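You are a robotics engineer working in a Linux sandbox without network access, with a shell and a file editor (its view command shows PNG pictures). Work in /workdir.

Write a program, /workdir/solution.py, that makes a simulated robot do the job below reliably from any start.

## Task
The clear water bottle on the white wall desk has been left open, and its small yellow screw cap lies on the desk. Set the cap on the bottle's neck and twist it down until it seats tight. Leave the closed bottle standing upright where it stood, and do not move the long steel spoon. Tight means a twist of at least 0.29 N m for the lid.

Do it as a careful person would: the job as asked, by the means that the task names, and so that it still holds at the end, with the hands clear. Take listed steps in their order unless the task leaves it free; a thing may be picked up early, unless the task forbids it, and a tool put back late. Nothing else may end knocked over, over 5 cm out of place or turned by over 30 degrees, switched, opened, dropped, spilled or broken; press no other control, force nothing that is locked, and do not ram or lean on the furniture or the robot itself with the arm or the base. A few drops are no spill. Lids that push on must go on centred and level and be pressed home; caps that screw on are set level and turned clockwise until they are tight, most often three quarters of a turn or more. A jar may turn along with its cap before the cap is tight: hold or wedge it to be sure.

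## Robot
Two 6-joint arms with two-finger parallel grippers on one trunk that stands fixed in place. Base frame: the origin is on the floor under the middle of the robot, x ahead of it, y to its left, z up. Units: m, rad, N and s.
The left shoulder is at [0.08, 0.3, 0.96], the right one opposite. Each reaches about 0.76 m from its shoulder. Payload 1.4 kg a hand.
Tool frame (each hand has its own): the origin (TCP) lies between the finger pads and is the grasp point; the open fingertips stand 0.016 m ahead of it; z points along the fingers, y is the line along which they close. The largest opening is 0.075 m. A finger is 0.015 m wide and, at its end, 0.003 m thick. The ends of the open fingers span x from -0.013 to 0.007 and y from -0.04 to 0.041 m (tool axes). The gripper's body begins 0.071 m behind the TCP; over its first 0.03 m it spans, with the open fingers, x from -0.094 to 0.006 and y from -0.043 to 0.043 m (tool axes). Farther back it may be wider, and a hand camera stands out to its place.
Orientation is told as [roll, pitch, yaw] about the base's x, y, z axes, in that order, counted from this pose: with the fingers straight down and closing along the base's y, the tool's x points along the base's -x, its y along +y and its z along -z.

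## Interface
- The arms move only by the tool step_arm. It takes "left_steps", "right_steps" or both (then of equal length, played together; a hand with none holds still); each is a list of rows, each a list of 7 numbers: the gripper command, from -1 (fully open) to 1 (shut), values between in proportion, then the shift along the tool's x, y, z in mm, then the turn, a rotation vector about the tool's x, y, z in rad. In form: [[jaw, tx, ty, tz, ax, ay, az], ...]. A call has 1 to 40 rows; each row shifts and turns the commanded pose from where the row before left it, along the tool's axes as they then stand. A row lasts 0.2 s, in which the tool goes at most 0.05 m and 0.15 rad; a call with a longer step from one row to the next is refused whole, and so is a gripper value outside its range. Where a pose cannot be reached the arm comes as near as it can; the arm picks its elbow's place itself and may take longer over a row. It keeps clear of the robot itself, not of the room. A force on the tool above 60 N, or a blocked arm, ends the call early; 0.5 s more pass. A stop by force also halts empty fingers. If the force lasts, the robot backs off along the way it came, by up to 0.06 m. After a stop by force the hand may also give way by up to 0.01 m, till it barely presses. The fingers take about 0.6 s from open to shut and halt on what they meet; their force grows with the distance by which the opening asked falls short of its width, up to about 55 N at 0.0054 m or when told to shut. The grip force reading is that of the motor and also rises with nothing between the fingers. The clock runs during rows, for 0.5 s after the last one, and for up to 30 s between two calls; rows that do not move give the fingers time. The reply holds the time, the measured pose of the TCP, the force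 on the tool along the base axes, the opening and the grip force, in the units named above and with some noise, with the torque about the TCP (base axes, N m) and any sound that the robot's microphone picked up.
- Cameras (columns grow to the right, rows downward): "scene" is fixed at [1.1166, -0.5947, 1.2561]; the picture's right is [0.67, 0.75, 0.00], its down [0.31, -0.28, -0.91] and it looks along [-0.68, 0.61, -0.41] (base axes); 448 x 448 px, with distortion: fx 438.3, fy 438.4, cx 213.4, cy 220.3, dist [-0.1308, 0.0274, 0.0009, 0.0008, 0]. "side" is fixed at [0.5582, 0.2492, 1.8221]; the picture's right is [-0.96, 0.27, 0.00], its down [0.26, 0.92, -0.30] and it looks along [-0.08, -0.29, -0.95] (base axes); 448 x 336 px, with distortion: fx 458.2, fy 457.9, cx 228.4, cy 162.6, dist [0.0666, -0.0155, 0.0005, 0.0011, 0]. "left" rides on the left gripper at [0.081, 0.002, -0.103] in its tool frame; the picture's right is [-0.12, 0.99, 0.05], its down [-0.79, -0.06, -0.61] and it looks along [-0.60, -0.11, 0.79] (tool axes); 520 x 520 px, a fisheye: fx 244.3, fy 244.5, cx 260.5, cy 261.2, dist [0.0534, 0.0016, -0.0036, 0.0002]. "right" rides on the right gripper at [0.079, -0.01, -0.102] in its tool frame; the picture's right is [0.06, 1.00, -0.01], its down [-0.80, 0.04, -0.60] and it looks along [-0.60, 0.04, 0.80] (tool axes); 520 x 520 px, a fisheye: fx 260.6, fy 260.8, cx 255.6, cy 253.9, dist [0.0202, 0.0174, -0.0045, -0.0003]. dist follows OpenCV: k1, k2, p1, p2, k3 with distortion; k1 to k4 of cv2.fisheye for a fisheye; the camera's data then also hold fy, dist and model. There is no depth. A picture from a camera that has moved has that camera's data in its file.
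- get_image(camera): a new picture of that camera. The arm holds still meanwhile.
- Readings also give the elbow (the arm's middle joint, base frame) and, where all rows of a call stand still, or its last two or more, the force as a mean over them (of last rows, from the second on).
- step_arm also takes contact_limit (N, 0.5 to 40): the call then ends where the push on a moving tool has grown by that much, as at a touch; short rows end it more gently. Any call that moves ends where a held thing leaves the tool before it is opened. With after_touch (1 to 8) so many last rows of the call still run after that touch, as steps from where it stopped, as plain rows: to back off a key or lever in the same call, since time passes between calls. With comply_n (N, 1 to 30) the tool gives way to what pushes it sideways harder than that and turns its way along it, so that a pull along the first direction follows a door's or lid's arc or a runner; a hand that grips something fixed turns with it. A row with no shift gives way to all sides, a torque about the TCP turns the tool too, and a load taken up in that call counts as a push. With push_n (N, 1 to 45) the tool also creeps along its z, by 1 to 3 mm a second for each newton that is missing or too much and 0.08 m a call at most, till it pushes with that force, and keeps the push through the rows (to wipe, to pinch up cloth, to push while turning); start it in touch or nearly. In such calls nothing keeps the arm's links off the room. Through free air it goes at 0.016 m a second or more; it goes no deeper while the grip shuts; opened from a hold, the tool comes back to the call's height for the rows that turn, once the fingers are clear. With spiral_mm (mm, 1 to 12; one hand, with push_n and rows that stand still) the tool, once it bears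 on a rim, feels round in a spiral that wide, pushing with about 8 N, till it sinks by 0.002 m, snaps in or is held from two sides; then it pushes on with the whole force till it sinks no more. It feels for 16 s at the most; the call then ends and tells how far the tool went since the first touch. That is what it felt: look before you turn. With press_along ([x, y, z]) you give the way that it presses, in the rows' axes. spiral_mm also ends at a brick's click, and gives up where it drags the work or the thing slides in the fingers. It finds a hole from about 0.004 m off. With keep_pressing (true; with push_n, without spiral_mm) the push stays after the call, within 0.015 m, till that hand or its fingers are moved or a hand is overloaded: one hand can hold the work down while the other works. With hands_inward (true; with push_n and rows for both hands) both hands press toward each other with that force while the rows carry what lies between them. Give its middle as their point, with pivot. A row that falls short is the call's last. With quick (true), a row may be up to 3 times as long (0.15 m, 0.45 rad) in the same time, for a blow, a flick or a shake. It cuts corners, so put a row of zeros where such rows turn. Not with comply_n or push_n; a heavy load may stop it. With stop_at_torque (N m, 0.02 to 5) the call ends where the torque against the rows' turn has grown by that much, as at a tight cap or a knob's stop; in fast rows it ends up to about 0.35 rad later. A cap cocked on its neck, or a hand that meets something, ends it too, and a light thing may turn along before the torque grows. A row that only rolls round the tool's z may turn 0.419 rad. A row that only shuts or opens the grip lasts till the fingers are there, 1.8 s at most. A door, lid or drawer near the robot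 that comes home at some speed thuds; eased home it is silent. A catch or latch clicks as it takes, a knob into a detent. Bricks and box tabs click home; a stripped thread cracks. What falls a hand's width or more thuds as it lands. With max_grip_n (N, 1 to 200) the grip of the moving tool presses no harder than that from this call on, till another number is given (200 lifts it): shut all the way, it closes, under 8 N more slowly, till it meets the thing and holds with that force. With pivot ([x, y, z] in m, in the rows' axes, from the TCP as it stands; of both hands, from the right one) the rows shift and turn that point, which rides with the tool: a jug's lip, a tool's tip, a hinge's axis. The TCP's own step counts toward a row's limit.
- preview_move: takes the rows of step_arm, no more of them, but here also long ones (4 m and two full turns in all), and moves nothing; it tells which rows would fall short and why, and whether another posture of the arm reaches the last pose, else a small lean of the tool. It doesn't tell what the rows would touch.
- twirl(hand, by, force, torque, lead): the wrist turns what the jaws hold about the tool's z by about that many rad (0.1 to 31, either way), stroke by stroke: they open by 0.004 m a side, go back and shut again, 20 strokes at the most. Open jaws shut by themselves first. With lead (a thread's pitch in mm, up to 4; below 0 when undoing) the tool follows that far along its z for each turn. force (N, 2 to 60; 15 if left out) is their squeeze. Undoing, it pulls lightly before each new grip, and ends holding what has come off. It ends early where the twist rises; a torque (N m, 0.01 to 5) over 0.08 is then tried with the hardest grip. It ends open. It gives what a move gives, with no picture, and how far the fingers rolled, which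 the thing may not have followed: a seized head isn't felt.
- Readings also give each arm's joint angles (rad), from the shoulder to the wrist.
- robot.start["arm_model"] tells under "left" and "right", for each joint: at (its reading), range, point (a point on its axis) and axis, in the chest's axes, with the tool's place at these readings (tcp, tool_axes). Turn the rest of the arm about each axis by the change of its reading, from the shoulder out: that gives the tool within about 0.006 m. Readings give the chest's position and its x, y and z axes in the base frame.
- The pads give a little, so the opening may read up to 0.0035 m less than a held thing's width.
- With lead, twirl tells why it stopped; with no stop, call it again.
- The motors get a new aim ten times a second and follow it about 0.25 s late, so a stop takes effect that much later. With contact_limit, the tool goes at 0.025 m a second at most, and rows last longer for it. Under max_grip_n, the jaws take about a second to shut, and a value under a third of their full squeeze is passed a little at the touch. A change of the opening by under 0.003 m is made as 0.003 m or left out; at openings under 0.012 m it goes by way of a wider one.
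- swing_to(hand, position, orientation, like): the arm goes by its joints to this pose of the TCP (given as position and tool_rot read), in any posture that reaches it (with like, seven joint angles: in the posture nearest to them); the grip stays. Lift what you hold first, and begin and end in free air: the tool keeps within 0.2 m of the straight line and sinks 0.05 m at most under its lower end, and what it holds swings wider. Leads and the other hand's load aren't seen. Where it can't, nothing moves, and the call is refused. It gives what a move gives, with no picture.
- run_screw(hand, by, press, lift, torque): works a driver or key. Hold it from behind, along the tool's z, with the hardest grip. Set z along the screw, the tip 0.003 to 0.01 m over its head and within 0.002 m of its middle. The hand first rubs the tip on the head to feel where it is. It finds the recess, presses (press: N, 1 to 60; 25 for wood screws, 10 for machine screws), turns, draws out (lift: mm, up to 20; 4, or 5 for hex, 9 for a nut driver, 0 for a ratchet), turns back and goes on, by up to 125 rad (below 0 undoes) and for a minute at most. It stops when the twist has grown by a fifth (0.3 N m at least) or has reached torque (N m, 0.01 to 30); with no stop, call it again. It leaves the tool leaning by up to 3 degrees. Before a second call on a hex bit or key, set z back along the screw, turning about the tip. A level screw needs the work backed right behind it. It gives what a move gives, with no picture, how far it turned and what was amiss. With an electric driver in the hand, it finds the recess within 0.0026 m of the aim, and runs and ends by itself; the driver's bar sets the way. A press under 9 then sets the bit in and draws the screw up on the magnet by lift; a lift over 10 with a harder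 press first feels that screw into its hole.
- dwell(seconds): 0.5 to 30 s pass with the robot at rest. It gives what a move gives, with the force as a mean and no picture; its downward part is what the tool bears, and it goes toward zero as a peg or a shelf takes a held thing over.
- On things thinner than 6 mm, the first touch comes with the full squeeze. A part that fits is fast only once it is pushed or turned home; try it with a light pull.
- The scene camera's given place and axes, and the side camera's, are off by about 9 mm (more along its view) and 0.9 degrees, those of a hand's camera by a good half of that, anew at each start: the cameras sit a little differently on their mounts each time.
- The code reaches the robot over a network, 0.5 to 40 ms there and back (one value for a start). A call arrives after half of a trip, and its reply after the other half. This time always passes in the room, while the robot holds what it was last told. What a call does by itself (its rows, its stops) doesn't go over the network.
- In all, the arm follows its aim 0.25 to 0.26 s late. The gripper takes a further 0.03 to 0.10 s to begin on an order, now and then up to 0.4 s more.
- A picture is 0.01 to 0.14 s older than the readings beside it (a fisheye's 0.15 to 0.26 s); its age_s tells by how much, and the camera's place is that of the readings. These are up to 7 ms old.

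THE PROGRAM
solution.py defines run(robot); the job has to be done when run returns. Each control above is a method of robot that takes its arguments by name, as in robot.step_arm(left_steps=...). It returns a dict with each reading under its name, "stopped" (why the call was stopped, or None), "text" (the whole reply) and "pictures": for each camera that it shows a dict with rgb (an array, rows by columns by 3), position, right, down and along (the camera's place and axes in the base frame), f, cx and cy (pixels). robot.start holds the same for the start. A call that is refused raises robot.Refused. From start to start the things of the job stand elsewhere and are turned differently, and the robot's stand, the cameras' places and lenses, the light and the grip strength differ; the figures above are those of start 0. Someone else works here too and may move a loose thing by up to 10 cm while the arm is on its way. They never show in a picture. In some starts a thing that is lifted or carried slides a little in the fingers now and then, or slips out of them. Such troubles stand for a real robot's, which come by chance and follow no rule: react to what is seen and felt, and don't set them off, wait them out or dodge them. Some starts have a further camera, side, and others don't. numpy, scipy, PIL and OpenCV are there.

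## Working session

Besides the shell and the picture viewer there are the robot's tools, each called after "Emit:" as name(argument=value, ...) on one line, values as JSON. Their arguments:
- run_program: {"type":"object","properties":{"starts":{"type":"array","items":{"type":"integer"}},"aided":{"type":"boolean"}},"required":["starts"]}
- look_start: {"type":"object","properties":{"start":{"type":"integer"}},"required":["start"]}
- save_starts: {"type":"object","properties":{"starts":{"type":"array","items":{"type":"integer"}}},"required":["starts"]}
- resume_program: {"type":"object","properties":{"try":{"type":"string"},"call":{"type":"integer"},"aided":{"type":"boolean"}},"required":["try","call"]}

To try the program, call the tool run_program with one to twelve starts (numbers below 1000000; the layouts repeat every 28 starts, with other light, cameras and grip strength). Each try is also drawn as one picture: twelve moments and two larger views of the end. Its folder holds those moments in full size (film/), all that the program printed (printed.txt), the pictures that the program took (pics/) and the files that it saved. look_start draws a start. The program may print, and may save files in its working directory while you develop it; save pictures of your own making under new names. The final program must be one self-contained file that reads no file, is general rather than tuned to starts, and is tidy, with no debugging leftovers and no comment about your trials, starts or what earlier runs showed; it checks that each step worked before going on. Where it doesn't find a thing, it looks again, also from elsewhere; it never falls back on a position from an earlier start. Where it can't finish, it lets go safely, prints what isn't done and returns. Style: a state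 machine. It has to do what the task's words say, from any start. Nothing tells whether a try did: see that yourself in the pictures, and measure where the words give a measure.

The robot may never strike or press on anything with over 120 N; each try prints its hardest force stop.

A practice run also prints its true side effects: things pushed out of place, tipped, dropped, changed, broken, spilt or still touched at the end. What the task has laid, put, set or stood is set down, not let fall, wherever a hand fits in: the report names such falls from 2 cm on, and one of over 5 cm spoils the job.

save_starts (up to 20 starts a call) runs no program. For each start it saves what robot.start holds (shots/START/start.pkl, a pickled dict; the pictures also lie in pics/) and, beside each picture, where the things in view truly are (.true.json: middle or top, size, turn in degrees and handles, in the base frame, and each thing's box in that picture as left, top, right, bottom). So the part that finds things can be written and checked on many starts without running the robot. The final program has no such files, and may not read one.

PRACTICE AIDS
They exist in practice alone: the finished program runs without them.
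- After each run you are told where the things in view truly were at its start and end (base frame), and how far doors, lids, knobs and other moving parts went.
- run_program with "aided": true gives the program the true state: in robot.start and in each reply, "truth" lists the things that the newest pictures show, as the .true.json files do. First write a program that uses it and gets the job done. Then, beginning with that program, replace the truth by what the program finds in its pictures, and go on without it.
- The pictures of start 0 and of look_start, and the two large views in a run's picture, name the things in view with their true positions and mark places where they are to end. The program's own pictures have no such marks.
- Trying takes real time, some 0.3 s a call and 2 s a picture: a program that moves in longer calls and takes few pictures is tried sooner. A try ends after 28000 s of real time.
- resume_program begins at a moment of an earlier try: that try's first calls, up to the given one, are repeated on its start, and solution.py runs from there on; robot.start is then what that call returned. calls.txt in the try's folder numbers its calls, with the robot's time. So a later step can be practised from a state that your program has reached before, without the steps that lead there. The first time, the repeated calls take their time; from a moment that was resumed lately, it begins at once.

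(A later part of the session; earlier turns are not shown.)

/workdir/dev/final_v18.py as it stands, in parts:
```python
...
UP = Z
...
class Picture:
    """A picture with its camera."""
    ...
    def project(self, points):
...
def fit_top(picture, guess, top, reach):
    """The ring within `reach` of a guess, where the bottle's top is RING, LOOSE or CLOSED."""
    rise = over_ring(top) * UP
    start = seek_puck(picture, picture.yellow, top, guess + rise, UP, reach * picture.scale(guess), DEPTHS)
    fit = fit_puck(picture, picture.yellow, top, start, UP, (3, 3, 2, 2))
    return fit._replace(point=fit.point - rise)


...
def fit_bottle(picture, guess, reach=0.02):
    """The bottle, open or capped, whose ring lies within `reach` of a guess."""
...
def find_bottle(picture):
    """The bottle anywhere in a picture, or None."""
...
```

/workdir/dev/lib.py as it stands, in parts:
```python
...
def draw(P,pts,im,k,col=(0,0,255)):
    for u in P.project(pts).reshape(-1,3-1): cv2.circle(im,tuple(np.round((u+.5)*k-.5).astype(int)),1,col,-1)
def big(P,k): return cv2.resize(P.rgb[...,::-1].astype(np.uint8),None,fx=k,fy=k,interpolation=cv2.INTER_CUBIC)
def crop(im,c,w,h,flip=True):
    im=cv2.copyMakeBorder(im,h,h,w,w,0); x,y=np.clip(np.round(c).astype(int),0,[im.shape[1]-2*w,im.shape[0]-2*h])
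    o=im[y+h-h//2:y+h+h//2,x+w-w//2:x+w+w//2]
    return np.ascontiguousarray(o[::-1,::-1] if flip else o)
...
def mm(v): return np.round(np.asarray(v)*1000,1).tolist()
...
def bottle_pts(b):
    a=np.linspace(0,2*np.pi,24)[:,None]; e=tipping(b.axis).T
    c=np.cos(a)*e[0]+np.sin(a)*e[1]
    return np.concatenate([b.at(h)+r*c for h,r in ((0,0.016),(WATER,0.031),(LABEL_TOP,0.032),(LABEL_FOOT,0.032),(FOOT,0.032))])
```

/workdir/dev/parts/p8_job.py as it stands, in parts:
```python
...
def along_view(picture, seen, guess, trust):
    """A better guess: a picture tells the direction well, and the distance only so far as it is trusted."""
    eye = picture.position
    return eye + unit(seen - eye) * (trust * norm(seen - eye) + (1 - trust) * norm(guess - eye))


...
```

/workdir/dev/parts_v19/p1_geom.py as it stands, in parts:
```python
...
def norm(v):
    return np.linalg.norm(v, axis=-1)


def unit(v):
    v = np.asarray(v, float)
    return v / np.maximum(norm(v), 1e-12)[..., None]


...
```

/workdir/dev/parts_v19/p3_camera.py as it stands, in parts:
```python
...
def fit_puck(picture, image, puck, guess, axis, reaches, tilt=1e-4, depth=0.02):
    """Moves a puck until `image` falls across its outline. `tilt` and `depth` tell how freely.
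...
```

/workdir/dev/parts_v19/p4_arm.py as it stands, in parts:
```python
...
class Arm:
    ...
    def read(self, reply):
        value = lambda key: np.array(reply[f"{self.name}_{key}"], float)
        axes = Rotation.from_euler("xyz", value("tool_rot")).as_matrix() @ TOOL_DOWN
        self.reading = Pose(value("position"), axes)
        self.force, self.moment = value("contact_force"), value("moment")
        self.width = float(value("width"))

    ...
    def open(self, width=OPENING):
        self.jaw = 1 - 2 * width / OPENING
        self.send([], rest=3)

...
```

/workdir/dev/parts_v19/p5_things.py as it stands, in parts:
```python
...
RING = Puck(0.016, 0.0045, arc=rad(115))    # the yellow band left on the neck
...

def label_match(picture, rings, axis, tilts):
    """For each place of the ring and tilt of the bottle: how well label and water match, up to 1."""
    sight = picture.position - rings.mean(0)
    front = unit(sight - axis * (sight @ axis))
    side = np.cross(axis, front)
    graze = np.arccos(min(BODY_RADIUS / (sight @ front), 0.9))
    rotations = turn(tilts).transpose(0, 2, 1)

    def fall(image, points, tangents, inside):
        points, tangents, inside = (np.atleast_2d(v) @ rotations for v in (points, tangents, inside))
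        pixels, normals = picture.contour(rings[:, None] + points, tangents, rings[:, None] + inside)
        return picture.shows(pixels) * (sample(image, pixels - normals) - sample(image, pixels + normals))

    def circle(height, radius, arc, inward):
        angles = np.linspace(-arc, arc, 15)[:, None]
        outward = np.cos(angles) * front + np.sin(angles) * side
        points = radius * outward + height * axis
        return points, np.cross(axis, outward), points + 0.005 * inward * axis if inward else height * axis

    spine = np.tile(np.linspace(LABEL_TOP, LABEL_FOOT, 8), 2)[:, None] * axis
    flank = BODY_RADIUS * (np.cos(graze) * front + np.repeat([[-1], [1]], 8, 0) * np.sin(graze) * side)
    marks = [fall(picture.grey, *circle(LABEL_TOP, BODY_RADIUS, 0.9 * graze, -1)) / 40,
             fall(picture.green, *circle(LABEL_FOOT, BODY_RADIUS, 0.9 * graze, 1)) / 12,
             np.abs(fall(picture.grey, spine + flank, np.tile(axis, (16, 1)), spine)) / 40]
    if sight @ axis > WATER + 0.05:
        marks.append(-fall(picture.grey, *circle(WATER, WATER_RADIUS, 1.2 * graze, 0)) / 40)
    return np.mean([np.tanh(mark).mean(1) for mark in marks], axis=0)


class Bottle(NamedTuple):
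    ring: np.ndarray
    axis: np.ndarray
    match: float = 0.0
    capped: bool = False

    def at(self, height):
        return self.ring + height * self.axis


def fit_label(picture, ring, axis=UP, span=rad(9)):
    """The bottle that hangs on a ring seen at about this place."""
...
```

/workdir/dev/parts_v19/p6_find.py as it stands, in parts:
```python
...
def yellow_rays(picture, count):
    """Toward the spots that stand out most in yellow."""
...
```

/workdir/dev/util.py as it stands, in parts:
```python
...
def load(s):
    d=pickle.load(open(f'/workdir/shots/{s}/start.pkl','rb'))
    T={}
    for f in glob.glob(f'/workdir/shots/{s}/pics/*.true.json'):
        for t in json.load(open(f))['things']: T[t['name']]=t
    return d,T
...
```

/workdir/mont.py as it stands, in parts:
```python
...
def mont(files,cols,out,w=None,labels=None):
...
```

Emit:
run_program(starts=[600707,168569,922239,664350,971864,605048,709494,369170,792897,111669,150756,353760])

```text
start 600707: the program ran to its end; ended at 421 s after 302 calls; force stops 0; side effects: none; picture: runs/032_start600707/film.png
truly, at the start (base frame, m): water bottle middle [0.733, 0.126, 0.847], turned 29.0 degrees; long spoon middle [0.796, -0.081, 0.743], turned 33.0 degrees; lid middle [0.662, 0.067, 0.747], turned -47.0 degrees
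truly, at the end (base frame, m): water bottle middle [0.734, 0.128, 0.847], turned 28.0 degrees; long spoon middle [0.796, -0.081, 0.743], turned 33.0 degrees; lid middle [0.734, 0.128, 0.951], turned -2.0 degrees
truly, parts that move: cardboard box left flap turns from -90 (shut) to 60 (open) degrees: 58.8 at the start, 58.8 to 58.8 on the way, 58.8 at the end; hamper lid turns from 0 (shut) to 60 (open) degrees: -0 at the start, -0 to -0 on the way, -0 at the end
Done: the cap was turned by 269 degrees, until the twist read 0.67 N m, and the bottle stands where it stood.

start 168569: the program ran to its end; ended at 397 s after 287 calls; force stops 0; side effects: none; picture: runs/032_start168569/film.png
truly, at the start (base frame, m): water bottle middle [0.65, 0.102, 0.842], turned 87.0 degrees; long spoon middle [0.699, -0.117, 0.737], turned 30.0 degrees; lid middle [0.572, 0.037, 0.742], turned -50.0 degrees; earthenware pot middle [0.816, -0.197, 0.773], turned 1.0 degrees
truly, at the end (base frame, m): water bottle middle [0.661, 0.104, 0.842], turned 85.0 degrees; long spoon middle [0.699, -0.117, 0.737], turned 30.0 degrees; lid middle [0.661, 0.104, 0.945], turned -28.0 degrees
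truly, parts that move: cardboard box left flap turns from -90 (shut) to 60 (open) degrees: 50.8 at the start, 50.8 to 50.8 on the way, 50.8 at the end; hamper lid turns from 0 (shut) to 60 (open) degrees: -0 at the start, -0 to -0 on the way, -0 at the end
Done: the cap was turned by 275 degrees, until the twist read 0.74 N m, and the bottle stands where it stood.

start 922239: the program ran to its end; ended at 299 s after 234 calls; force stops 0; side effects: none; picture: runs/032_start922239/film.png
truly, at the start (base frame, m): water bottle middle [0.553, 0.21, 0.84], turned -153.0 degrees; long spoon middle [0.742, -0.057, 0.735], turned 34.0 degrees; lid middle [0.603, 0.087, 0.74], turned -46.0 degrees
truly, at the end (base frame, m): water bottle middle [0.553, 0.208, 0.84], turned -153.0 degrees; long spoon middle [0.742, -0.057, 0.735], turned 34.0 degrees; lid middle [0.553, 0.208, 0.943], turned -23.0 degrees
truly, parts that move: cardboard box left flap turns from -90 (shut) to 60 (open) degrees: 33.6 at the start, 33.6 to 33.6 on the way, 33.6 at the end; hamper lid turns from 0 (shut) to 60 (open) degrees: -0 at the start, -0 to -0 on the way, -0 at the end
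Done: the cap was turned by 269 degrees, until the twist read 0.73 N m, and the bottle stands where it stood.

start 664350: the program ran to its end; ended at 307 s after 235 calls; force stops 0; side effects: none; picture: runs/032_start664350/film.png
truly, at the start (base frame, m): water bottle middle [0.525, 0.261, 0.843], turned 29.0 degrees; long spoon middle [0.736, 0.015, 0.739], turned 42.0 degrees; lid middle [0.581, 0.14, 0.743], turned -38.0 degrees
truly, at the end (base frame, m): water bottle middle [0.514, 0.259, 0.843], turned 26.0 degrees; long spoon middle [0.736, 0.015, 0.739], turned 42.0 degrees; lid middle [0.514, 0.259, 0.947], turned -18.0 degrees
truly, parts that move: cardboard box left flap turns from -90 (shut) to 60 (open) degrees: 26.8 at the start, 26.8 to 26.8 on the way, 26.8 at the end; hamper lid turns from 0 (shut) to 60 (open) degrees: -0 at the start, -0 to -0 on the way, -0 at the end
Done: the cap was turned by 272 degrees, until the twist read 0.83 N m, and the bottle stands where it stood.

start 971864: the program ran to its end; ended at 360 s after 269 calls; force stops 0; side effects: none; picture: runs/032_start971864/film.png
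truly, at the start (base frame, m): water bottle middle [0.49, 0.156, 0.839], turned 65.0 degrees; long spoon middle [0.783, -0.051, 0.735], turned 35.0 degrees; lid middle [0.643, 0.091, 0.739], turned -45.0 degrees
truly, at the end (base frame, m): water bottle middle [0.492, 0.157, 0.839], turned 57.0 degrees; long spoon middle [0.783, -0.051, 0.735], turned 35.0 degrees; lid middle [0.492, 0.157, 0.943], turned -11.0 degrees
truly, parts that move: cardboard box left flap turns from -90 (shut) to 60 (open) degrees: 39.9 at the start, 39.9 to 39.9 on the way, 39.9 at the end; hamper lid turns from 0 (shut) to 60 (open) degrees: -0 at the start, -0 to -0 on the way, -0 at the end
Done: the cap was turned by 268 degrees, until the twist read 0.69 N m, and the bottle stands where it stood.

start 605048: the program ran to its end; ended at 305 s after 249 calls; force stops 0; side effects: none; picture: runs/032_start605048/film.png
truly, at the start (base frame, m): water bottle middle [0.488, -0.135, 0.848], turned -40.0 degrees; long spoon middle [0.487, -0.551, 0.743], turned -9.0 degrees; lid middle [0.483, -0.351, 0.748], turned -89.0 degrees; earthenware pot middle [0.51, -0.69, 0.779], turned -117.0 degrees; clear tub middle [0.715, -0.571, 0.759], turned -76.0 degrees
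truly, at the end (base frame, m): water bottle middle [0.486, -0.135, 0.848], turned -41.0 degrees; long spoon middle [0.487, -0.551, 0.743], turned -9.0 degrees; lid middle [0.486, -0.135, 0.951], turned 51.0 degrees
truly, parts that move: cardboard box left flap turns from -90 (shut) to 60 (open) degrees: 10.1 at the start, 10.1 to 10.1 on the way, 10.1 at the end; hamper lid turns from 0 (shut) to 60 (open) degrees: -0 at the start, -0 to -0 on the way, -0 at the end
Done: the cap was turned by 271 degrees, until the twist read 0.71 N m, and the bottle stands where it stood.

start 709494: the program ran to its end; ended at 276 s after 217 calls; force stops 0; side effects: none; picture: runs/032_start709494/film.png
truly, at the start (base frame, m): water bottle middle [0.525, 0.261, 0.841], turned -39.0 degrees; long spoon middle [0.771, -0.002, 0.737], turned 38.0 degrees; lid middle [0.623, 0.132, 0.741], turned -42.0 degrees
truly, at the end (base frame, m): water bottle middle [0.525, 0.257, 0.841], turned -39.0 degrees; long spoon middle [0.771, -0.002, 0.737], turned 38.0 degrees; lid middle [0.525, 0.257, 0.945], turned 26.0 degrees
truly, parts that move: cardboard box left flap turns from -90 (shut) to 60 (open) degrees: 35.6 at the start, 35.6 to 35.6 on the way, 35.6 at the end; hamper lid turns from 0 (shut) to 60 (open) degrees: -0 at the start, -0 to -0 on the way, -0 at the end
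Done: the cap was turned by 277 degrees, until the twist read 0.64 N m, and the bottle stands where it stood.

start 369170: the program ran to its end; ended at 343 s after 260 calls; force stops 0; side effects: none; picture: runs/032_start369170/film.png
truly, at the start (base frame, m): water bottle middle [0.503, 0.151, 0.847], turned -139.0 degrees; long spoon middle [0.737, -0.094, 0.742], turned 33.0 degrees; lid middle [0.603, 0.053, 0.747], turned -47.0 degrees
truly, at the end (base frame, m): water bottle middle [0.506, 0.152, 0.847], turned -143.0 degrees; long spoon middle [0.737, -0.094, 0.742], turned 33.0 degrees; lid middle [0.506, 0.152, 0.95], turned 14.0 degrees
truly, parts that move: cardboard box left flap turns from -90 (shut) to 60 (open) degrees: 26 at the start, 26 to 26 on the way, 26 at the end; hamper lid turns from 0 (shut) to 60 (open) degrees: -0 at the start, -0 to -0 on the way, -0 at the end
Done: the cap was turned by 270 degrees, until the twist read 0.66 N m, and the bottle stands where it stood.

start 792897: the program ran to its end; ended at 296 s after 228 calls; force stops 0; side effects: none; picture: runs/032_start792897/film.png
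truly, at the start (base frame, m): water bottle middle [0.404, 0.036, 0.847], turned -26.0 degrees; long spoon middle [0.69, -0.154, 0.742], turned 30.0 degrees; lid middle [0.562, 0.0, 0.747], turned -50.0 degrees
truly, at the end (base frame, m): water bottle middle [0.405, 0.035, 0.847], turned -29.0 degrees; long spoon middle [0.69, -0.154, 0.742], turned 30.0 degrees; lid middle [0.405, 0.035, 0.95], turned 60.0 degrees
truly, parts that move: cardboard box left flap turns from -90 (shut) to 60 (open) degrees: 17.8 at the start, 17.8 to 17.8 on the way, 17.8 at the end; hamper lid turns from 0 (shut) to 60 (open) degrees: -0 at the start, -0 to -0 on the way, -0 at the end
Done: the cap was turned by 270 degrees, until the twist read 0.67 N m, and the bottle stands where it stood.

start 111669: the program ran to its end; ended at 353 s after 268 calls; force stops 0; side effects: none; picture: runs/032_start111669/film.png
truly, at the start (base frame, m): water bottle middle [0.505, 0.233, 0.851], turned 64.0 degrees; long spoon middle [0.733, 0.01, 0.747], turned 40.0 degrees; lid middle [0.581, 0.14, 0.751], turned -40.0 degrees
truly, at the end (base frame, m): water bottle middle [0.499, 0.235, 0.851], turned 65.0 degrees; long spoon middle [0.733, 0.01, 0.747], turned 40.0 degrees; lid middle [0.499, 0.235, 0.955], turned 33.0 degrees
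truly, parts that move: cardboard box left flap turns from -90 (shut) to 60 (open) degrees: 25.3 at the start, 25.3 to 25.3 on the way, 25.3 at the end; hamper lid turns from 0 (shut) to 60 (open) degrees: -0 at the start, -0 to -0 on the way, -0 at the end
Done: the cap was turned by 270 degrees, until the twist read 0.67 N m, and the bottle stands where it stood.

start 150756: the program ran to its end; ended at 384 s after 286 calls; force stops 0; side effects: none; picture: runs/032_start150756/film.png
truly, at the start (base frame, m): water bottle middle [0.478, 0.316, 0.841], turned -68.0 degrees; long spoon middle [0.792, 0.018, 0.737], turned 39.0 degrees
truly, at the end (base frame, m): water bottle middle [0.475, 0.315, 0.841], turned -67.0 degrees; long spoon middle [0.792, 0.018, 0.737], turned 39.0 degrees; lid middle [0.475, 0.315, 0.945], turned 34.0 degrees
truly, parts that move: cardboard box left flap turns from -90 (shut) to 60 (open) degrees: 50.7 at the start, 50.7 to 50.7 on the way, 50.7 at the end; hamper lid turns from 0 (shut) to 60 (open) degrees: -0 at the start, -0 to -0 on the way, -0 at the end
Done: the cap was turned by 279 degrees, until the twist read 0.70 N m, and the bottle stands where it stood.

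start 353760: the program ran to its end; ended at 372 s after 282 calls; force stops 0; side effects: none; picture: runs/032_start353760/film.png
truly, at the start (base frame, m): water bottle middle [0.584, 0.259, 0.846], turned -156.0 degrees; long spoon middle [0.769, 0.021, 0.742], turned 40.0 degrees; lid middle [0.616, 0.149, 0.746], turned -40.0 degrees
truly, at the end (base frame, m): water bottle middle [0.579, 0.258, 0.846], turned -159.0 degrees; long spoon middle [0.769, 0.021, 0.742], turned 40.0 degrees; lid middle [0.579, 0.258, 0.95], turned 30.0 degrees
truly, parts that move: cardboard box left flap turns from -90 (shut) to 60 (open) degrees: 15 at the start, 15 to 15 on the way, 15 at the end; hamper lid turns from 0 (shut) to 60 (open) degrees: -0 at the start, -0 to -0 on the way, -0 at the end
Done: the cap was turned by 276 degrees, until the twist read 0.65 N m, and the bottle stands where it stood.
```

Emit:
run_program(starts=[698963,476343,830835,922727,393858,416128,542679,632953,470462,590507,939398,719621])

```text
start 698963: the program ran to its end; ended at 365 s after 279 calls; force stops 0; side effects: none; picture: runs/033_start698963/film.png
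truly, at the start (base frame, m): water bottle middle [0.456, 0.11, 0.853], turned -51.0 degrees; long spoon middle [0.69, -0.082, 0.749], turned 36.0 degrees; lid middle [0.548, 0.058, 0.753], turned -44.0 degrees
truly, at the end (base frame, m): water bottle middle [0.452, 0.116, 0.853], turned -50.0 degrees; long spoon middle [0.69, -0.082, 0.749], turned 36.0 degrees; lid middle [0.452, 0.116, 0.957], turned 1.0 degrees
truly, parts that move: cardboard box left flap turns from -90 (shut) to 60 (open) degrees: 51.6 at the start, 51.6 to 51.6 on the way, 51.6 at the end; hamper lid turns from 0 (shut) to 60 (open) degrees: -0 at the start, -0 to -0 on the way, -0 at the end
Done: the cap was turned by 283 degrees, until the twist read 0.67 N m, and the bottle stands where it stood.

start 476343: the program ran to its end; ended at 363 s after 276 calls; force stops 0; side effects: none; picture: runs/033_start476343/film.png
truly, at the start (base frame, m): water bottle middle [0.579, 0.096, 0.844], turned -77.0 degrees; long spoon middle [0.766, -0.108, 0.74], turned 30.0 degrees; lid middle [0.638, 0.046, 0.744], turned -50.0 degrees
truly, at the end (base frame, m): water bottle middle [0.582, 0.096, 0.844], turned -77.0 degrees; long spoon middle [0.766, -0.108, 0.74], turned 30.0 degrees; lid middle [0.582, 0.096, 0.948], turned -5.0 degrees
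truly, parts that move: cardboard box left flap turns from -90 (shut) to 60 (open) degrees: 20.4 at the start, 20.4 to 20.4 on the way, 20.4 at the end; hamper lid turns from 0 (shut) to 60 (open) degrees: -0 at the start, -0 to -0 on the way, -0 at the end
Done: the cap was turned by 277 degrees, until the twist read 0.83 N m, and the bottle stands where it stood.

start 830835: the program ran to its end; ended at 473 s after 323 calls; force stops 0; side effects: none; picture: runs/033_start830835/film.png
truly, at the start (base frame, m): water bottle middle [0.509, 0.021, 0.844], turned 135.0 degrees; long spoon middle [0.711, -0.161, 0.739], turned 28.0 degrees; lid middle [0.589, -0.003, 0.744], turned -52.0 degrees; earthenware pot middle [0.817, -0.3, 0.775], turned -64.0 degrees
truly, at the end (base frame, m): water bottle middle [0.508, 0.019, 0.844], turned 139.0 degrees; long spoon middle [0.711, -0.161, 0.739], turned 28.0 degrees; lid middle [0.508, 0.019, 0.947], turned 2.0 degrees
truly, parts that move: cardboard box left flap turns from -90 (shut) to 60 (open) degrees: 29.6 at the start, 29.6 to 29.6 on the way, 29.6 at the end; hamper lid turns from 0 (shut) to 60 (open) degrees: -0 at the start, -0 to -0 on the way, -0 at the end
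Trouble: the bottle is not where it was
Done: the cap was turned by 274 degrees, until the twist read 0.63 N m, and the bottle stands where it stood.

start 922727: the program ran to its end; ended at 367 s after 282 calls; force stops 0; side effects: none; picture: runs/033_start922727/film.png
truly, at the start (base frame, m): water bottle middle [0.492, 0.118, 0.84], turned -147.0 degrees; long spoon middle [0.683, -0.155, 0.735], turned 29.0 degrees; lid middle [0.558, 0.001, 0.74], turned -51.0 degrees
truly, at the end (base frame, m): water bottle middle [0.489, 0.122, 0.84], turned -148.0 degrees; long spoon middle [0.683, -0.155, 0.735], turned 29.0 degrees; lid middle [0.489, 0.122, 0.943], turned 27.0 degrees
truly, parts that move: cardboard box left flap turns from -90 (shut) to 60 (open) degrees: 40.5 at the start, 40.5 to 40.5 on the way, 40.5 at the end; hamper lid turns from 0 (shut) to 60 (open) degrees: -0 at the start, -0 to -0 on the way, -0 at the end
Done: the cap was turned by 272 degrees, until the twist read 0.79 N m, and the bottle stands where it stood.

start 393858: the program ran to its end; ended at 389 s after 288 calls; force stops 0; side effects: none; picture: runs/033_start393858/film.png
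truly, at the start (base frame, m): water bottle middle [0.643, 0.192, 0.843], turned 120.0 degrees; long spoon middle [0.791, -0.087, 0.739], turned 32.0 degrees; lid middle [0.659, 0.063, 0.743], turned -48.0 degrees
truly, at the end (base frame, m): water bottle middle [0.642, 0.19, 0.843], turned 121.0 degrees; long spoon middle [0.791, -0.087, 0.739], turned 32.0 degrees; lid middle [0.642, 0.19, 0.947], turned -5.0 degrees
truly, parts that move: cardboard box left flap turns from -90 (shut) to 60 (open) degrees: 42.1 at the start, 42.1 to 42.1 on the way, 42.1 at the end; hamper lid turns from 0 (shut) to 60 (open) degrees: -0 at the start, -0 to -0 on the way, -0 at the end
Done: the cap was turned by 276 degrees, until the twist read 0.74 N m, and the bottle stands where it stood.

start 416128: the program ran to its end; ended at 380 s after 294 calls; force stops 0; side effects: none; picture: runs/033_start416128/film.png
truly, at the start (base frame, m): water bottle middle [0.568, 0.261, 0.853], turned 100.0 degrees; long spoon middle [0.736, -0.099, 0.748], turned 32.0 degrees; lid middle [0.604, 0.051, 0.753], turned -48.0 degrees
truly, at the end (base frame, m): water bottle middle [0.567, 0.259, 0.853], turned 96.0 degrees; long spoon middle [0.736, -0.099, 0.748], turned 32.0 degrees; lid middle [0.567, 0.259, 0.956], turned 16.0 degrees
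truly, parts that move: cardboard box left flap turns from -90 (shut) to 60 (open) degrees: 28.7 at the start, 28.7 to 28.7 on the way, 28.7 at the end; hamper lid turns from 0 (shut) to 60 (open) degrees: -0 at the start, -0 to -0 on the way, -0 at the end
Done: the cap was turned by 282 degrees, until the twist read 0.72 N m, and the bottle stands where it stood.

start 542679: the program ran to its end; ended at 822 s after 263 calls; force stops 0; side effects: none; picture: runs/033_start542679/film.png
truly, at the start (base frame, m): water bottle middle [0.462, 0.267, 0.838], turned 13.0 degrees; long spoon middle [0.763, -0.031, 0.734], turned 35.0 degrees; lid middle [0.622, 0.111, 0.738], turned -45.0 degrees
truly, at the end (base frame, m): water bottle middle [0.462, 0.267, 0.838], turned 13.0 degrees; long spoon middle [0.763, -0.031, 0.734], turned 35.0 degrees; lid middle [0.625, 0.115, 0.738], turned -46.0 degrees
truly, parts that move: hamper lid turns from 0 (shut) to 60 (open) degrees: -0 at the start, -0 to -0 on the way, -0 at the end; cardboard box left flap turns from -90 (shut) to 60 (open) degrees: 13.1 at the start, 13.1 to 13.1 on the way, 13.1 at the end
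Trouble: the bottle is not where it was
Trouble: the bottle is not where it was
Trouble: the bottle is not where it was
Trouble: the bottle is not where it was
Trouble: the bottle is not where it was
Trouble: the bottle is not where it was
Trouble: the bottle is not where it was
Trouble: the bottle is not where it was
Trouble: the bottle is not where it was
Trouble: the bottle is not where it was
Trouble: the bottle is not where it was
Not done: the cap is not on the bottle; the cap is not tight

start 632953: the program ran to its end; ended at 378 s after 278 calls; force stops 0; side effects: none; picture: runs/033_start632953/film.png
truly, at the start (base frame, m): water bottle middle [0.607, 0.134, 0.84], turned -72.0 degrees; long spoon middle [0.686, -0.064, 0.735], turned 36.0 degrees; lid middle [0.544, 0.076, 0.74], turned -44.0 degrees
truly, at the end (base frame, m): water bottle middle [0.613, 0.132, 0.84], turned -70.0 degrees; long spoon middle [0.686, -0.064, 0.735], turned 36.0 degrees; lid middle [0.613, 0.132, 0.943], turned -11.0 degrees
truly, parts that move: cardboard box left flap turns from -90 (shut) to 60 (open) degrees: 47.6 at the start, 47.6 to 47.6 on the way, 47.6 at the end; hamper lid turns from 0 (shut) to 60 (open) degrees: -0 at the start, -0 to -0 on the way, -0 at the end
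Done: the cap was turned by 275 degrees, until the twist read 0.71 N m, and the bottle stands where it stood.

start 470462: the program ran to its end; ended at 398 s after 301 calls; force stops 0; side effects: none; picture: runs/033_start470462/film.png
truly, at the start (base frame, m): water bottle middle [0.519, 0.048, 0.842], turned -4.0 degrees; long spoon middle [0.747, -0.066, 0.738], turned 34.0 degrees; lid middle [0.609, 0.079, 0.742], turned -46.0 degrees
truly, at the end (base frame, m): water bottle middle [0.517, 0.056, 0.842], turned -7.0 degrees; long spoon middle [0.747, -0.066, 0.738], turned 34.0 degrees; lid middle [0.517, 0.056, 0.946], turned -10.0 degrees
truly, parts that move: cardboard box left flap turns from -90 (shut) to 60 (open) degrees: 20.9 at the start, 20.9 to 20.9 on the way, 20.9 at the end; hamper lid turns from 0 (shut) to 60 (open) degrees: -0 at the start, -0 to -0 on the way, -0 at the end
Done: the cap was turned by 269 degrees, until the twist read 0.72 N m, and the bottle stands where it stood.

start 590507: the program ran to its end; ended at 403 s after 322 calls; force stops 0; side effects: none; picture: runs/033_start590507/film.png
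truly, at the start (base frame, m): water bottle middle [0.492, 0.118, 0.84], turned -147.0 degrees; long spoon middle [0.683, -0.155, 0.735], turned 29.0 degrees; lid middle [0.558, 0.001, 0.74], turned -51.0 degrees
truly, at the end (base frame, m): water bottle middle [0.487, 0.12, 0.84], turned -147.0 degrees; long spoon middle [0.683, -0.155, 0.735], turned 29.0 degrees; lid middle [0.487, 0.12, 0.943], turned 27.0 degrees
truly, parts that move: cardboard box left flap turns from -90 (shut) to 60 (open) degrees: 40.5 at the start, 40.5 to 40.5 on the way, 40.5 at the end; hamper lid turns from 0 (shut) to 60 (open) degrees: -0 at the start, -0 to -0 on the way, -0 at the end
Done: the cap was turned by 273 degrees, until the twist read 0.75 N m, and the bottle stands where it stood.

start 939398: the program ran to its end; ended at 424 s after 321 calls; force stops 0; side effects: none; picture: runs/033_start939398/film.png
truly, at the start (base frame, m): water bottle middle [0.611, 0.216, 0.85], turned -24.0 degrees; long spoon middle [0.719, 0.011, 0.746], turned 42.0 degrees; lid middle [0.563, 0.136, 0.75], turned -38.0 degrees
truly, at the end (base frame, m): water bottle middle [0.615, 0.217, 0.85], turned -25.0 degrees; long spoon middle [0.719, 0.011, 0.746], turned 42.0 degrees; lid middle [0.615, 0.217, 0.954], turned 44.0 degrees
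truly, parts that move: cardboard box left flap turns from -90 (shut) to 60 (open) degrees: 45.6 at the start, 45.6 to 45.6 on the way, 45.6 at the end; hamper lid turns from 0 (shut) to 60 (open) degrees: -0 at the start, -0 to -0 on the way, -0 at the end
Done: the cap was turned by 271 degrees, until the twist read 0.67 N m, and the bottle stands where it stood.

start 719621: the program ran to its end; ended at 284 s after 215 calls; force stops 0; side effects: none; picture: runs/033_start719621/film.png
truly, at the start (base frame, m): water bottle middle [0.404, 0.036, 0.847], turned -26.0 degrees; long spoon middle [0.69, -0.154, 0.742], turned 30.0 degrees; lid middle [0.562, 0.0, 0.747], turned -50.0 degrees
truly, at the end (base frame, m): water bottle middle [0.404, 0.034, 0.847], turned -27.0 degrees; long spoon middle [0.69, -0.154, 0.742], turned 30.0 degrees; lid middle [0.404, 0.034, 0.95], turned 63.0 degrees
truly, parts that move: cardboard box left flap turns from -90 (shut) to 60 (open) degrees: 17.8 at the start, 17.8 to 17.8 on the way, 17.8 at the end; hamper lid turns from 0 (shut) to 60 (open) degrees: -0 at the start, -0 to -0 on the way, -0 at the end
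Done: the cap was turned by 273 degrees, until the twist read 0.81 N m, and the bottle stands where it stood.
```

```bash
cd /workdir; python - <<'E'
import glob,json
for s,n in ((542679,45),(830835,200)):
    fs=sorted(glob.glob(f'runs/033_start{s}/pics/*.json'))
    print(s,len(fs))
    print(' | '.join(f.split('/')[-1][:5]+' '+str([round(x*1000) for x in json.load(open(f))['position']]).replace(' ','') for f in fs[4:n]))
E
```

```text
542679 94
005_l [257,325,1114] | 008_r [253,-323,1108] | 011_l [244,124,1133] | 014_l [296,463,1122] | 017_l [280,295,1108] | 020_l [462,179,863] | 023_l [484,167,818] | 026_l [495,158,801] | 028_l [502,154,791] | 033_l [501,156,792] | 036_l [502,157,793] | 041_l [449,174,859] | 044_l [337,367,1060] | 047_r [326,72,974] | 057_l [238,343,1116] | 060_r [233,-340,1108] | 063_l [227,139,1135] | 066_l [277,481,1123] | 069_l [274,271,1100] | 071_l [336,368,1059] | 075_r [325,74,972] | 084_l [260,301,1114] | 087_r [256,-297,1107] | 089_l [244,99,1134] | 092_l [298,440,1120] | 094_l [284,335,1100] | 097_l [333,368,1060] | 099_r [322,73,972] | 108_l [272,345,1114] | 111_r [268,-344,1109] | 113_l [259,143,1135] | 116_l [312,484,1121] | 118_l [272,265,1098] | 121_l [333,367,1051] | 123_r [324,73,970] | 131_l [232,321,1114] | 134_r [228,-320,1109] | 136_l [218,121,1136] | 139_l [272,460,1122] | 141_l [269,304,1094] | 143_l [332,368,1051]
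830835 71
005_l [247,317,1109] | 008_r [255,-317,1111] | 011_l [238,112,1130] | 014_l [283,459,1119] | 017_l [326,148,1073] | 019_l [355,112,1066] | 022_l [380,97,1026] | 024_l [392,94,1006] | 026_l [401,88,995] | 030_l [400,89,995] | 035_l [398,90,1010] | 038_l [392,106,1008] | 041_l [388,126,1008] | 044_l [383,144,1010] | 046_l [380,162,1010] | 048_l [373,181,1012] | 051_l [368,198,1012] | 060_l [301,212,1093] | 063_l [401,18,843] | 066_l [439,22,808] | 069_l [450,21,793] | 071_l [456,20,784] | 078_l [455,20,786] | 083_l [397,28,849] | 086_l [356,256,1047] | 089_r [310,-40,953] | 098_l [231,335,1111] | 101_r [237,-335,1111] | 104_l [221,130,1130] | 107_l [264,475,1122] | 109_l [300,186,1101] | 112_l [358,258,1043] | 114_r [310,-38,954] | 117_l [379,233,1004] | 118_r [310,-38,954] | 119_l [379,233,1004] | 120_r [310,-38,954] | 129_l [381,233,993] | 130_r [310,-38,954] | 132_l [382,232,987] | 133_r [310,-38,954] | 135_r [326,-22,807] | 137_r [361,17,802] | 139_r [380,42,793] | 142_r [395,60,787] | 149_r [392,62,790] | 167_l [348,171,981] | 174_l [348,172,984] | 204_l [348,176,984] | 208_l [347,172,984] | 238_l [347,173,984] | 267_l [348,172,984] | 297_l [348,172,984] | 325_l [293,186,1096] | 327_l [322,223,1067] | 329_l [345,210,1025] | 331_l [358,203,1005] | 333_l [364,199,992] | 336_l [364,199,992] | 340_l [362,201,1007] | 343_l [368,181,1009] | 345_l [372,162,1009] | 347_l [380,145,1009] | 349_l [385,127,1010] | 351_l [391,108,1011] | 353_l [397,90,1010] | 361_l [337,106,1104]
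```

```bash
cd /workdir/dev && cat >> lib.py <<'E'
def filepic(run,s,name):
    f=f'/workdir/runs/{run:03d}_start{s}/pics/{name}'
    d=json.load(open(f+'.json')); d['rgb']=cv2.imread(f+'.png')[...,::-1]
    return Picture(d)
E
cat > t57.py <<'E'
from lib import *
import final_v18 as O
ims=[];lab=[]
for s,name,ring in ((542679,'047_right',[0.462,0.267,0.9305]),(542679,'099_right',[0.462,0.267,0.9305]),(830835,'089_right',[0.462,0.14,0.9365]),(830835,'114_right',[0.462,0.14,0.9365])):
    P=filepic(33,s,name); ring=np.array(ring)
    im=big(P,2); draw(P,ring[None],im,2,(255,0,0))
    for M,col in((O,(0,255,0)),(sys.modules['lib'],(0,0,255))):
        fits=[M.fit_top(P,ring,t,0.04) for t in (M.RING,M.LOOSE,M.CLOSED)]
        b=M.fit_bottle(P,ring,0.04); print(s,name,[(mm(f.point),round(f.share,2)) for f in fits],round(b.match,2),b.capped)
        draw(P,bottle_pts(b),im,2,col)
    b=find_bottle(P); print('   anywhere',b and (mm(b.ring),b.match))
    ims.append(crop(im,P.project(ring-0.05*UP)*2,400,560)); lab.append(f'{s} {name}')
mont(ims,4,'/workdir/m1.png',labels=lab)
E
python t57.py
```

```text
542679 047_right [([501.2, 345.2, 940.1], np.float64(0.84)), ([472.3, 305.6, 945.8], np.float64(0.37)), ([485.5, 324.8, 943.0], np.float64(0.55))] 0.22 False
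542679 047_right [([501.2, 345.2, 940.1], np.float64(0.84)), ([476.6, 306.2, 926.5], np.float64(0.34)), ([485.6, 325.0, 943.0], np.float64(0.55))] 0.22 False
   anywhere None
542679 099_right [([502.5, 344.2, 941.0], np.float64(0.9)), ([477.1, 304.6, 927.4], np.float64(0.34)), ([477.1, 304.6, 929.9], np.float64(0.36))] 0.25 False
542679 099_right [([502.5, 344.2, 941.0], np.float64(0.9)), ([477.1, 304.6, 927.4], np.float64(0.34)), ([477.1, 304.6, 929.9], np.float64(0.36))] 0.25 False
   anywhere None
830835 089_right [([462.4, 133.5, 954.6], np.float64(0.75)), ([511.0, 181.2, 954.5], np.float64(0.54)), ([497.0, 167.4, 940.9], np.float64(0.33))] 0.37 False
830835 089_right [([462.4, 133.5, 954.6], np.float64(0.75)), ([513.4, 183.4, 954.5], np.float64(0.56)), ([510.1, 180.1, 941.3], np.float64(0.34))] 0.38 False
   anywhere None
830835 114_right [([466.0, 137.9, 954.7], np.float64(0.8)), ([495.9, 167.4, 938.1], np.float64(0.47)), ([496.8, 168.5, 940.6], np.float64(0.47))] 0.48 False
830835 114_right [([466.0, 137.9, 954.7], np.float64(0.8)), ([495.9, 167.4, 938.1], np.float64(0.47)), ([496.8, 168.5, 940.6], np.float64(0.47))] 0.48 False
   anywhere None
```

View /workdir/m1.png

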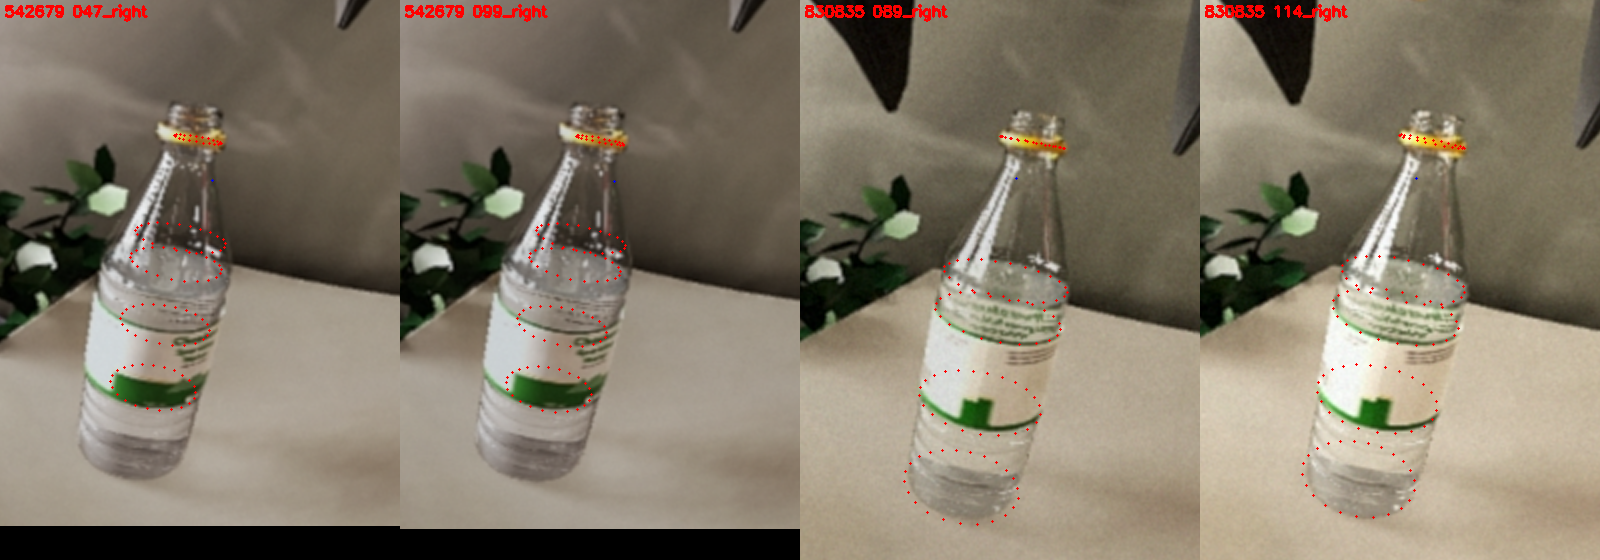

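```bash
cd /workdir/dev && cat > t58.py <<'E'
from lib import *
W={}
for d in sorted(glob.glob('/workdir/runs/0*_start*')):
    run=int(d.split('/')[-1][:3]); s=int(d.split('_start')[1].split('_')[0])
    if run<14 or run in(26,): continue
    fs=sorted(glob.glob(d+'/pics/*t.json'),key=lambda f:int(f.split('/')[-1].split('_')[0]))
    L=[]
    for f in fs:
        j=json.load(open(f))
        if -0.25<j['along'][2]<0.35 and 0.92<j['position'][2]<1.02 and j['position'][0]<0.47 and abs(j['along'][1])>0.35: L.append(f.split('/')[-1][:-5])
    if L: W[run,s]=L
pickle.dump(W,open('watch.pkl','wb')); print(len(W),sum(map(len,W.values())))
ims=[];lab=[];seen=set()
for (run,s),L in W.items():
    if s in seen: continue
    seen.add(s)
    P=filepic(run,s,L[0]); a=P.axes[:,2]
    g=P.position+0.24*unit(a*[1,1,0])-0.03*UP
    rays=yellow_rays(P,8); r=min(rays,key=lambda r:norm((r-unit(g-P.position))*[1,1,2]))
    c=P.project(P.position+0.24*r)
    ims.append(crop(big(P,2),c*2,112,80)); lab.append(s)
print(len(ims)); mont(ims,14,'/workdir/m1.png')
E
python t58.py
```

```text
122 1333
119
```

View /workdir/m1.png

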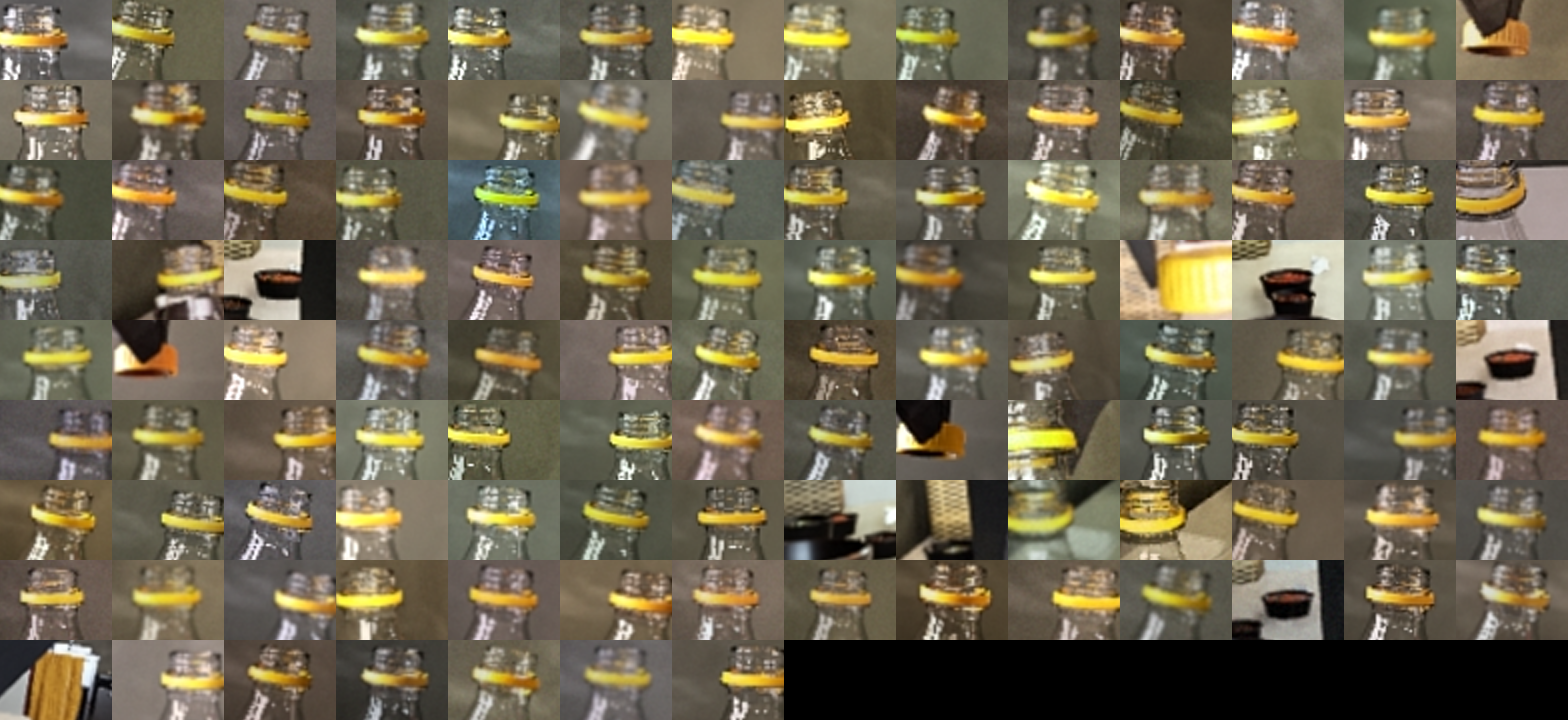

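```bash
cd /workdir/dev && cat > t59.py <<'E'
from lib import *
import lib
if not os.path.exists('watch2.pkl'):
    W={}
    for d in sorted(glob.glob('/workdir/runs/0*_start*')):
        run=int(d.split('/')[-1][:3]); s=int(d.split('_start')[1].split('_')[0])
        if run<14 or run in(26,) or s in(174,217): continue
        far='left' if s%28==24 else 'right'
        fs=sorted(glob.glob(d+f'/pics/*_{far}.json'),key=lambda f:int(f.split('/')[-1].split('_')[0]))
        L=[f.split('/')[-1][:-5] for f in fs for j in [json.load(open(f))] if -0.1<j['along'][2]<0.35 and 0.92<j['position'][2]<1.02]
        if L: W[run,s]=L
    pickle.dump(W,open('watch2.pkl','wb'))
W=pickle.load(open('watch2.pkl','rb'))
def glare(P,w=31,t=30):
    return np.maximum(P.grey-cv2.medianBlur(P.grey.astype(np.uint8),w)-t,0)
if __name__=='__main__':
  R=[];K=[]
  for (run,s),L in W.items():
    P=filepic(run,s,L[0]); a=P.axes[:,2]; y=P.yellow.copy(); G=glare(P)
    g=P.position+0.24*unit(a*[1,1,0])-0.02*UP
    P.yellow=y+G; g=along_view(P,fit_top(P,g,RING,0.05).point,g,0)
    row=[]
    for k in (0,0.6,1.0,1.5):
        P.yellow=y+k*G; f=fit_top(P,g,RING,0.01); b=fit_bottle(P,g,0.01)
        row.append([1000*norm(f.point-P.position),f.share,1000*norm(b.ring-P.position),b.match,b.capped,*P.project(f.point)])
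    R.append(row);K.append((run,s))
  R=np.array(R); pickle.dump((K,R),open('t59.pkl','wb'))
  for i in range(4):
    r=R[:,i]; d=r[:,0]-R[:,2,2]; du=r[:,5]-R[:,2,5]
    print(i,'size dist - label dist',np.percentile(d,[0,5,50,95,100]).round(0),'share',np.percentile(r[:,1],[0,5,50]).round(2),'match',np.percentile(r[:,3],[0,2,5,20,50]).round(2),'capped',r[:,4].sum(),'du',np.percentile(du,[0,5,50,95,100]).round(1),'dv',np.percentile(r[:,6]-R[:,2,6],[0,50,100]).round(1))
  print([(K[i],R[i,2,3].round(2).item()) for i in np.argsort(R[:,2,3])[:8]])
E
time python t59.py
```

```text
0 size dist - label dist [-115.   -5.    6.   13.   82.] share [0.56 0.69 0.9 ] match [0.22 0.33 0.41 0.5  0.59] capped 0.0 du [-4.3 -0.1  0.1  0.5  1.2] dv [-1.7 -0.1  0.7]
1 size dist - label dist [-114.   -1.    9.   13.   15.] share [0.63 0.75 0.89] match [0.25 0.29 0.41 0.49 0.58] capped 5.0 du [-0.3 -0.   0.   0.1  0.2] dv [-0.1 -0.   0.1]
2 size dist - label dist [-113.   -0.   10.   13.   17.] share [0.62 0.73 0.88] match [0.14 0.27 0.32 0.47 0.57] capped 8.0 du [0. 0. 0. 0. 0.] dv [0. 0. 0.]
3 size dist - label dist [-113.   -0.   10.   15.   22.] share [0.63 0.72 0.87] match [0.24 0.28 0.29 0.48 0.56] capped 6.0 du [-0.2 -0.1 -0.   0.   0.2] dv [-0.1  0.   0.1]
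[((17, 77), 0.14), ((16, 67), 0.18), ((33, 542679), 0.26), ((21, 179), 0.29), ((33, 698963), 0.29), ((18, 112), 0.29), ((33, 719621), 0.33), ((16, 66), 0.35)]
real	1m57.690s
user	1m56.390s
sys	0m0.681s
```

```bash
cd /workdir/dev && cat > t60.py <<'E'
from t59 import *
import inspect
src=open('parts/p5_things.py').read(); src=src[src.index('def label_match'):src.index('class Bottle')]
exec(src.replace('def label_match','def marks_of').replace('np.mean([np.tanh(mark).mean(1) for mark in marks], axis=0)','[np.tanh(mark).mean() for mark in marks]'))
R=[];K=[];B=[]
for (run,s),L in W.items():
    P=filepic(run,s,L[0]); a=P.axes[:,2]; y=P.yellow.copy(); G=glare(P)
    g=P.position+0.24*unit(a*[1,1,0])-0.02*UP
    P.yellow=y+0.6*G; f=fit_top(P,g,RING,0.05); b=fit_label(P,f.point)
    f2=fit_puck(P,P.yellow,RING,b.ring,b.axis,(2,2),depth=0.001); b=fit_label(P,f2.point)
    R.append([1000*norm(f.point-P.position),f.share,f2.share,1000*norm(b.ring-P.position),b.match,*marks_of(P,b.ring[None],b.axis,np.zeros((1,3))),*dg(b.axis[:2])]);K.append((run,s));B.append(b)
R=np.array(R); print(np.percentile(R,[0,2,5,20,50,100],axis=0).round(2))
ims=[];lab=[]
for i in [*np.argsort(R[:,4])[:5],K.index((33,542679))]:
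    print(K[i],R[i].round(2)); P=filepic(*K[i],W[K[i]][0]); im=big(P,1.6); draw(P,bottle_pts(B[i]),im,1.6)
    ims.append(crop(im,P.project(B[i].at(-0.07))*1.6,260,400)); lab.append(K[i])
mont(ims,6,'/workdir/m1.png',labels=lab)
E
time python t60.py
```

```text
[[237.65   0.63   0.51 234.36   0.4    0.57   0.     0.29  -0.16  -8.2   -6.3 ]
 [239.46   0.7    0.59 235.62   0.43   0.64   0.2    0.43  -0.08  -4.05  -5.47]
 [242.71   0.75   0.64 236.41   0.46   0.69   0.33   0.47  -0.03  -3.37  -4.4 ]
 [249.23   0.82   0.74 241.46   0.54   0.79   0.53   0.55   0.1   -1.6   -3.6 ]
 [252.55   0.89   0.82 245.51   0.62   0.86   0.76   0.65   0.24  -0.    -1.9 ]
 [270.01   1.     1.   256.71   0.88   0.99   0.98   0.85   0.78   3.4    1.3 ]]
(28, 1426) [255.33   0.84   0.89 255.36   0.4    0.71   0.02   0.69   0.19  -0.6    0.9 ]
(25, 106594) [256.13   0.82   0.97 253.37   0.42   0.84   0.16   0.66  -0.    -2.7   -0.9 ]
(33, 939398) [258.63   0.75   0.95 256.71   0.42   0.59   0.33   0.75   0.03  -1.5   -0.9 ]
(16, 66) [254.3    0.84   0.63 241.52   0.44   0.85   0.     0.42   0.47   2.5   -0.8 ]
(17, 73) [250.52   0.68   0.86 248.01   0.44   0.66   0.39   0.53   0.18  -2.6    0.4 ]
(33, 542679) [250.47   0.84   0.95 247.73   0.52   0.71   0.65   0.66   0.06   1.8   -3.1 ]
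real	0m25.327s
user	0m25.094s
sys	0m0.265s
```

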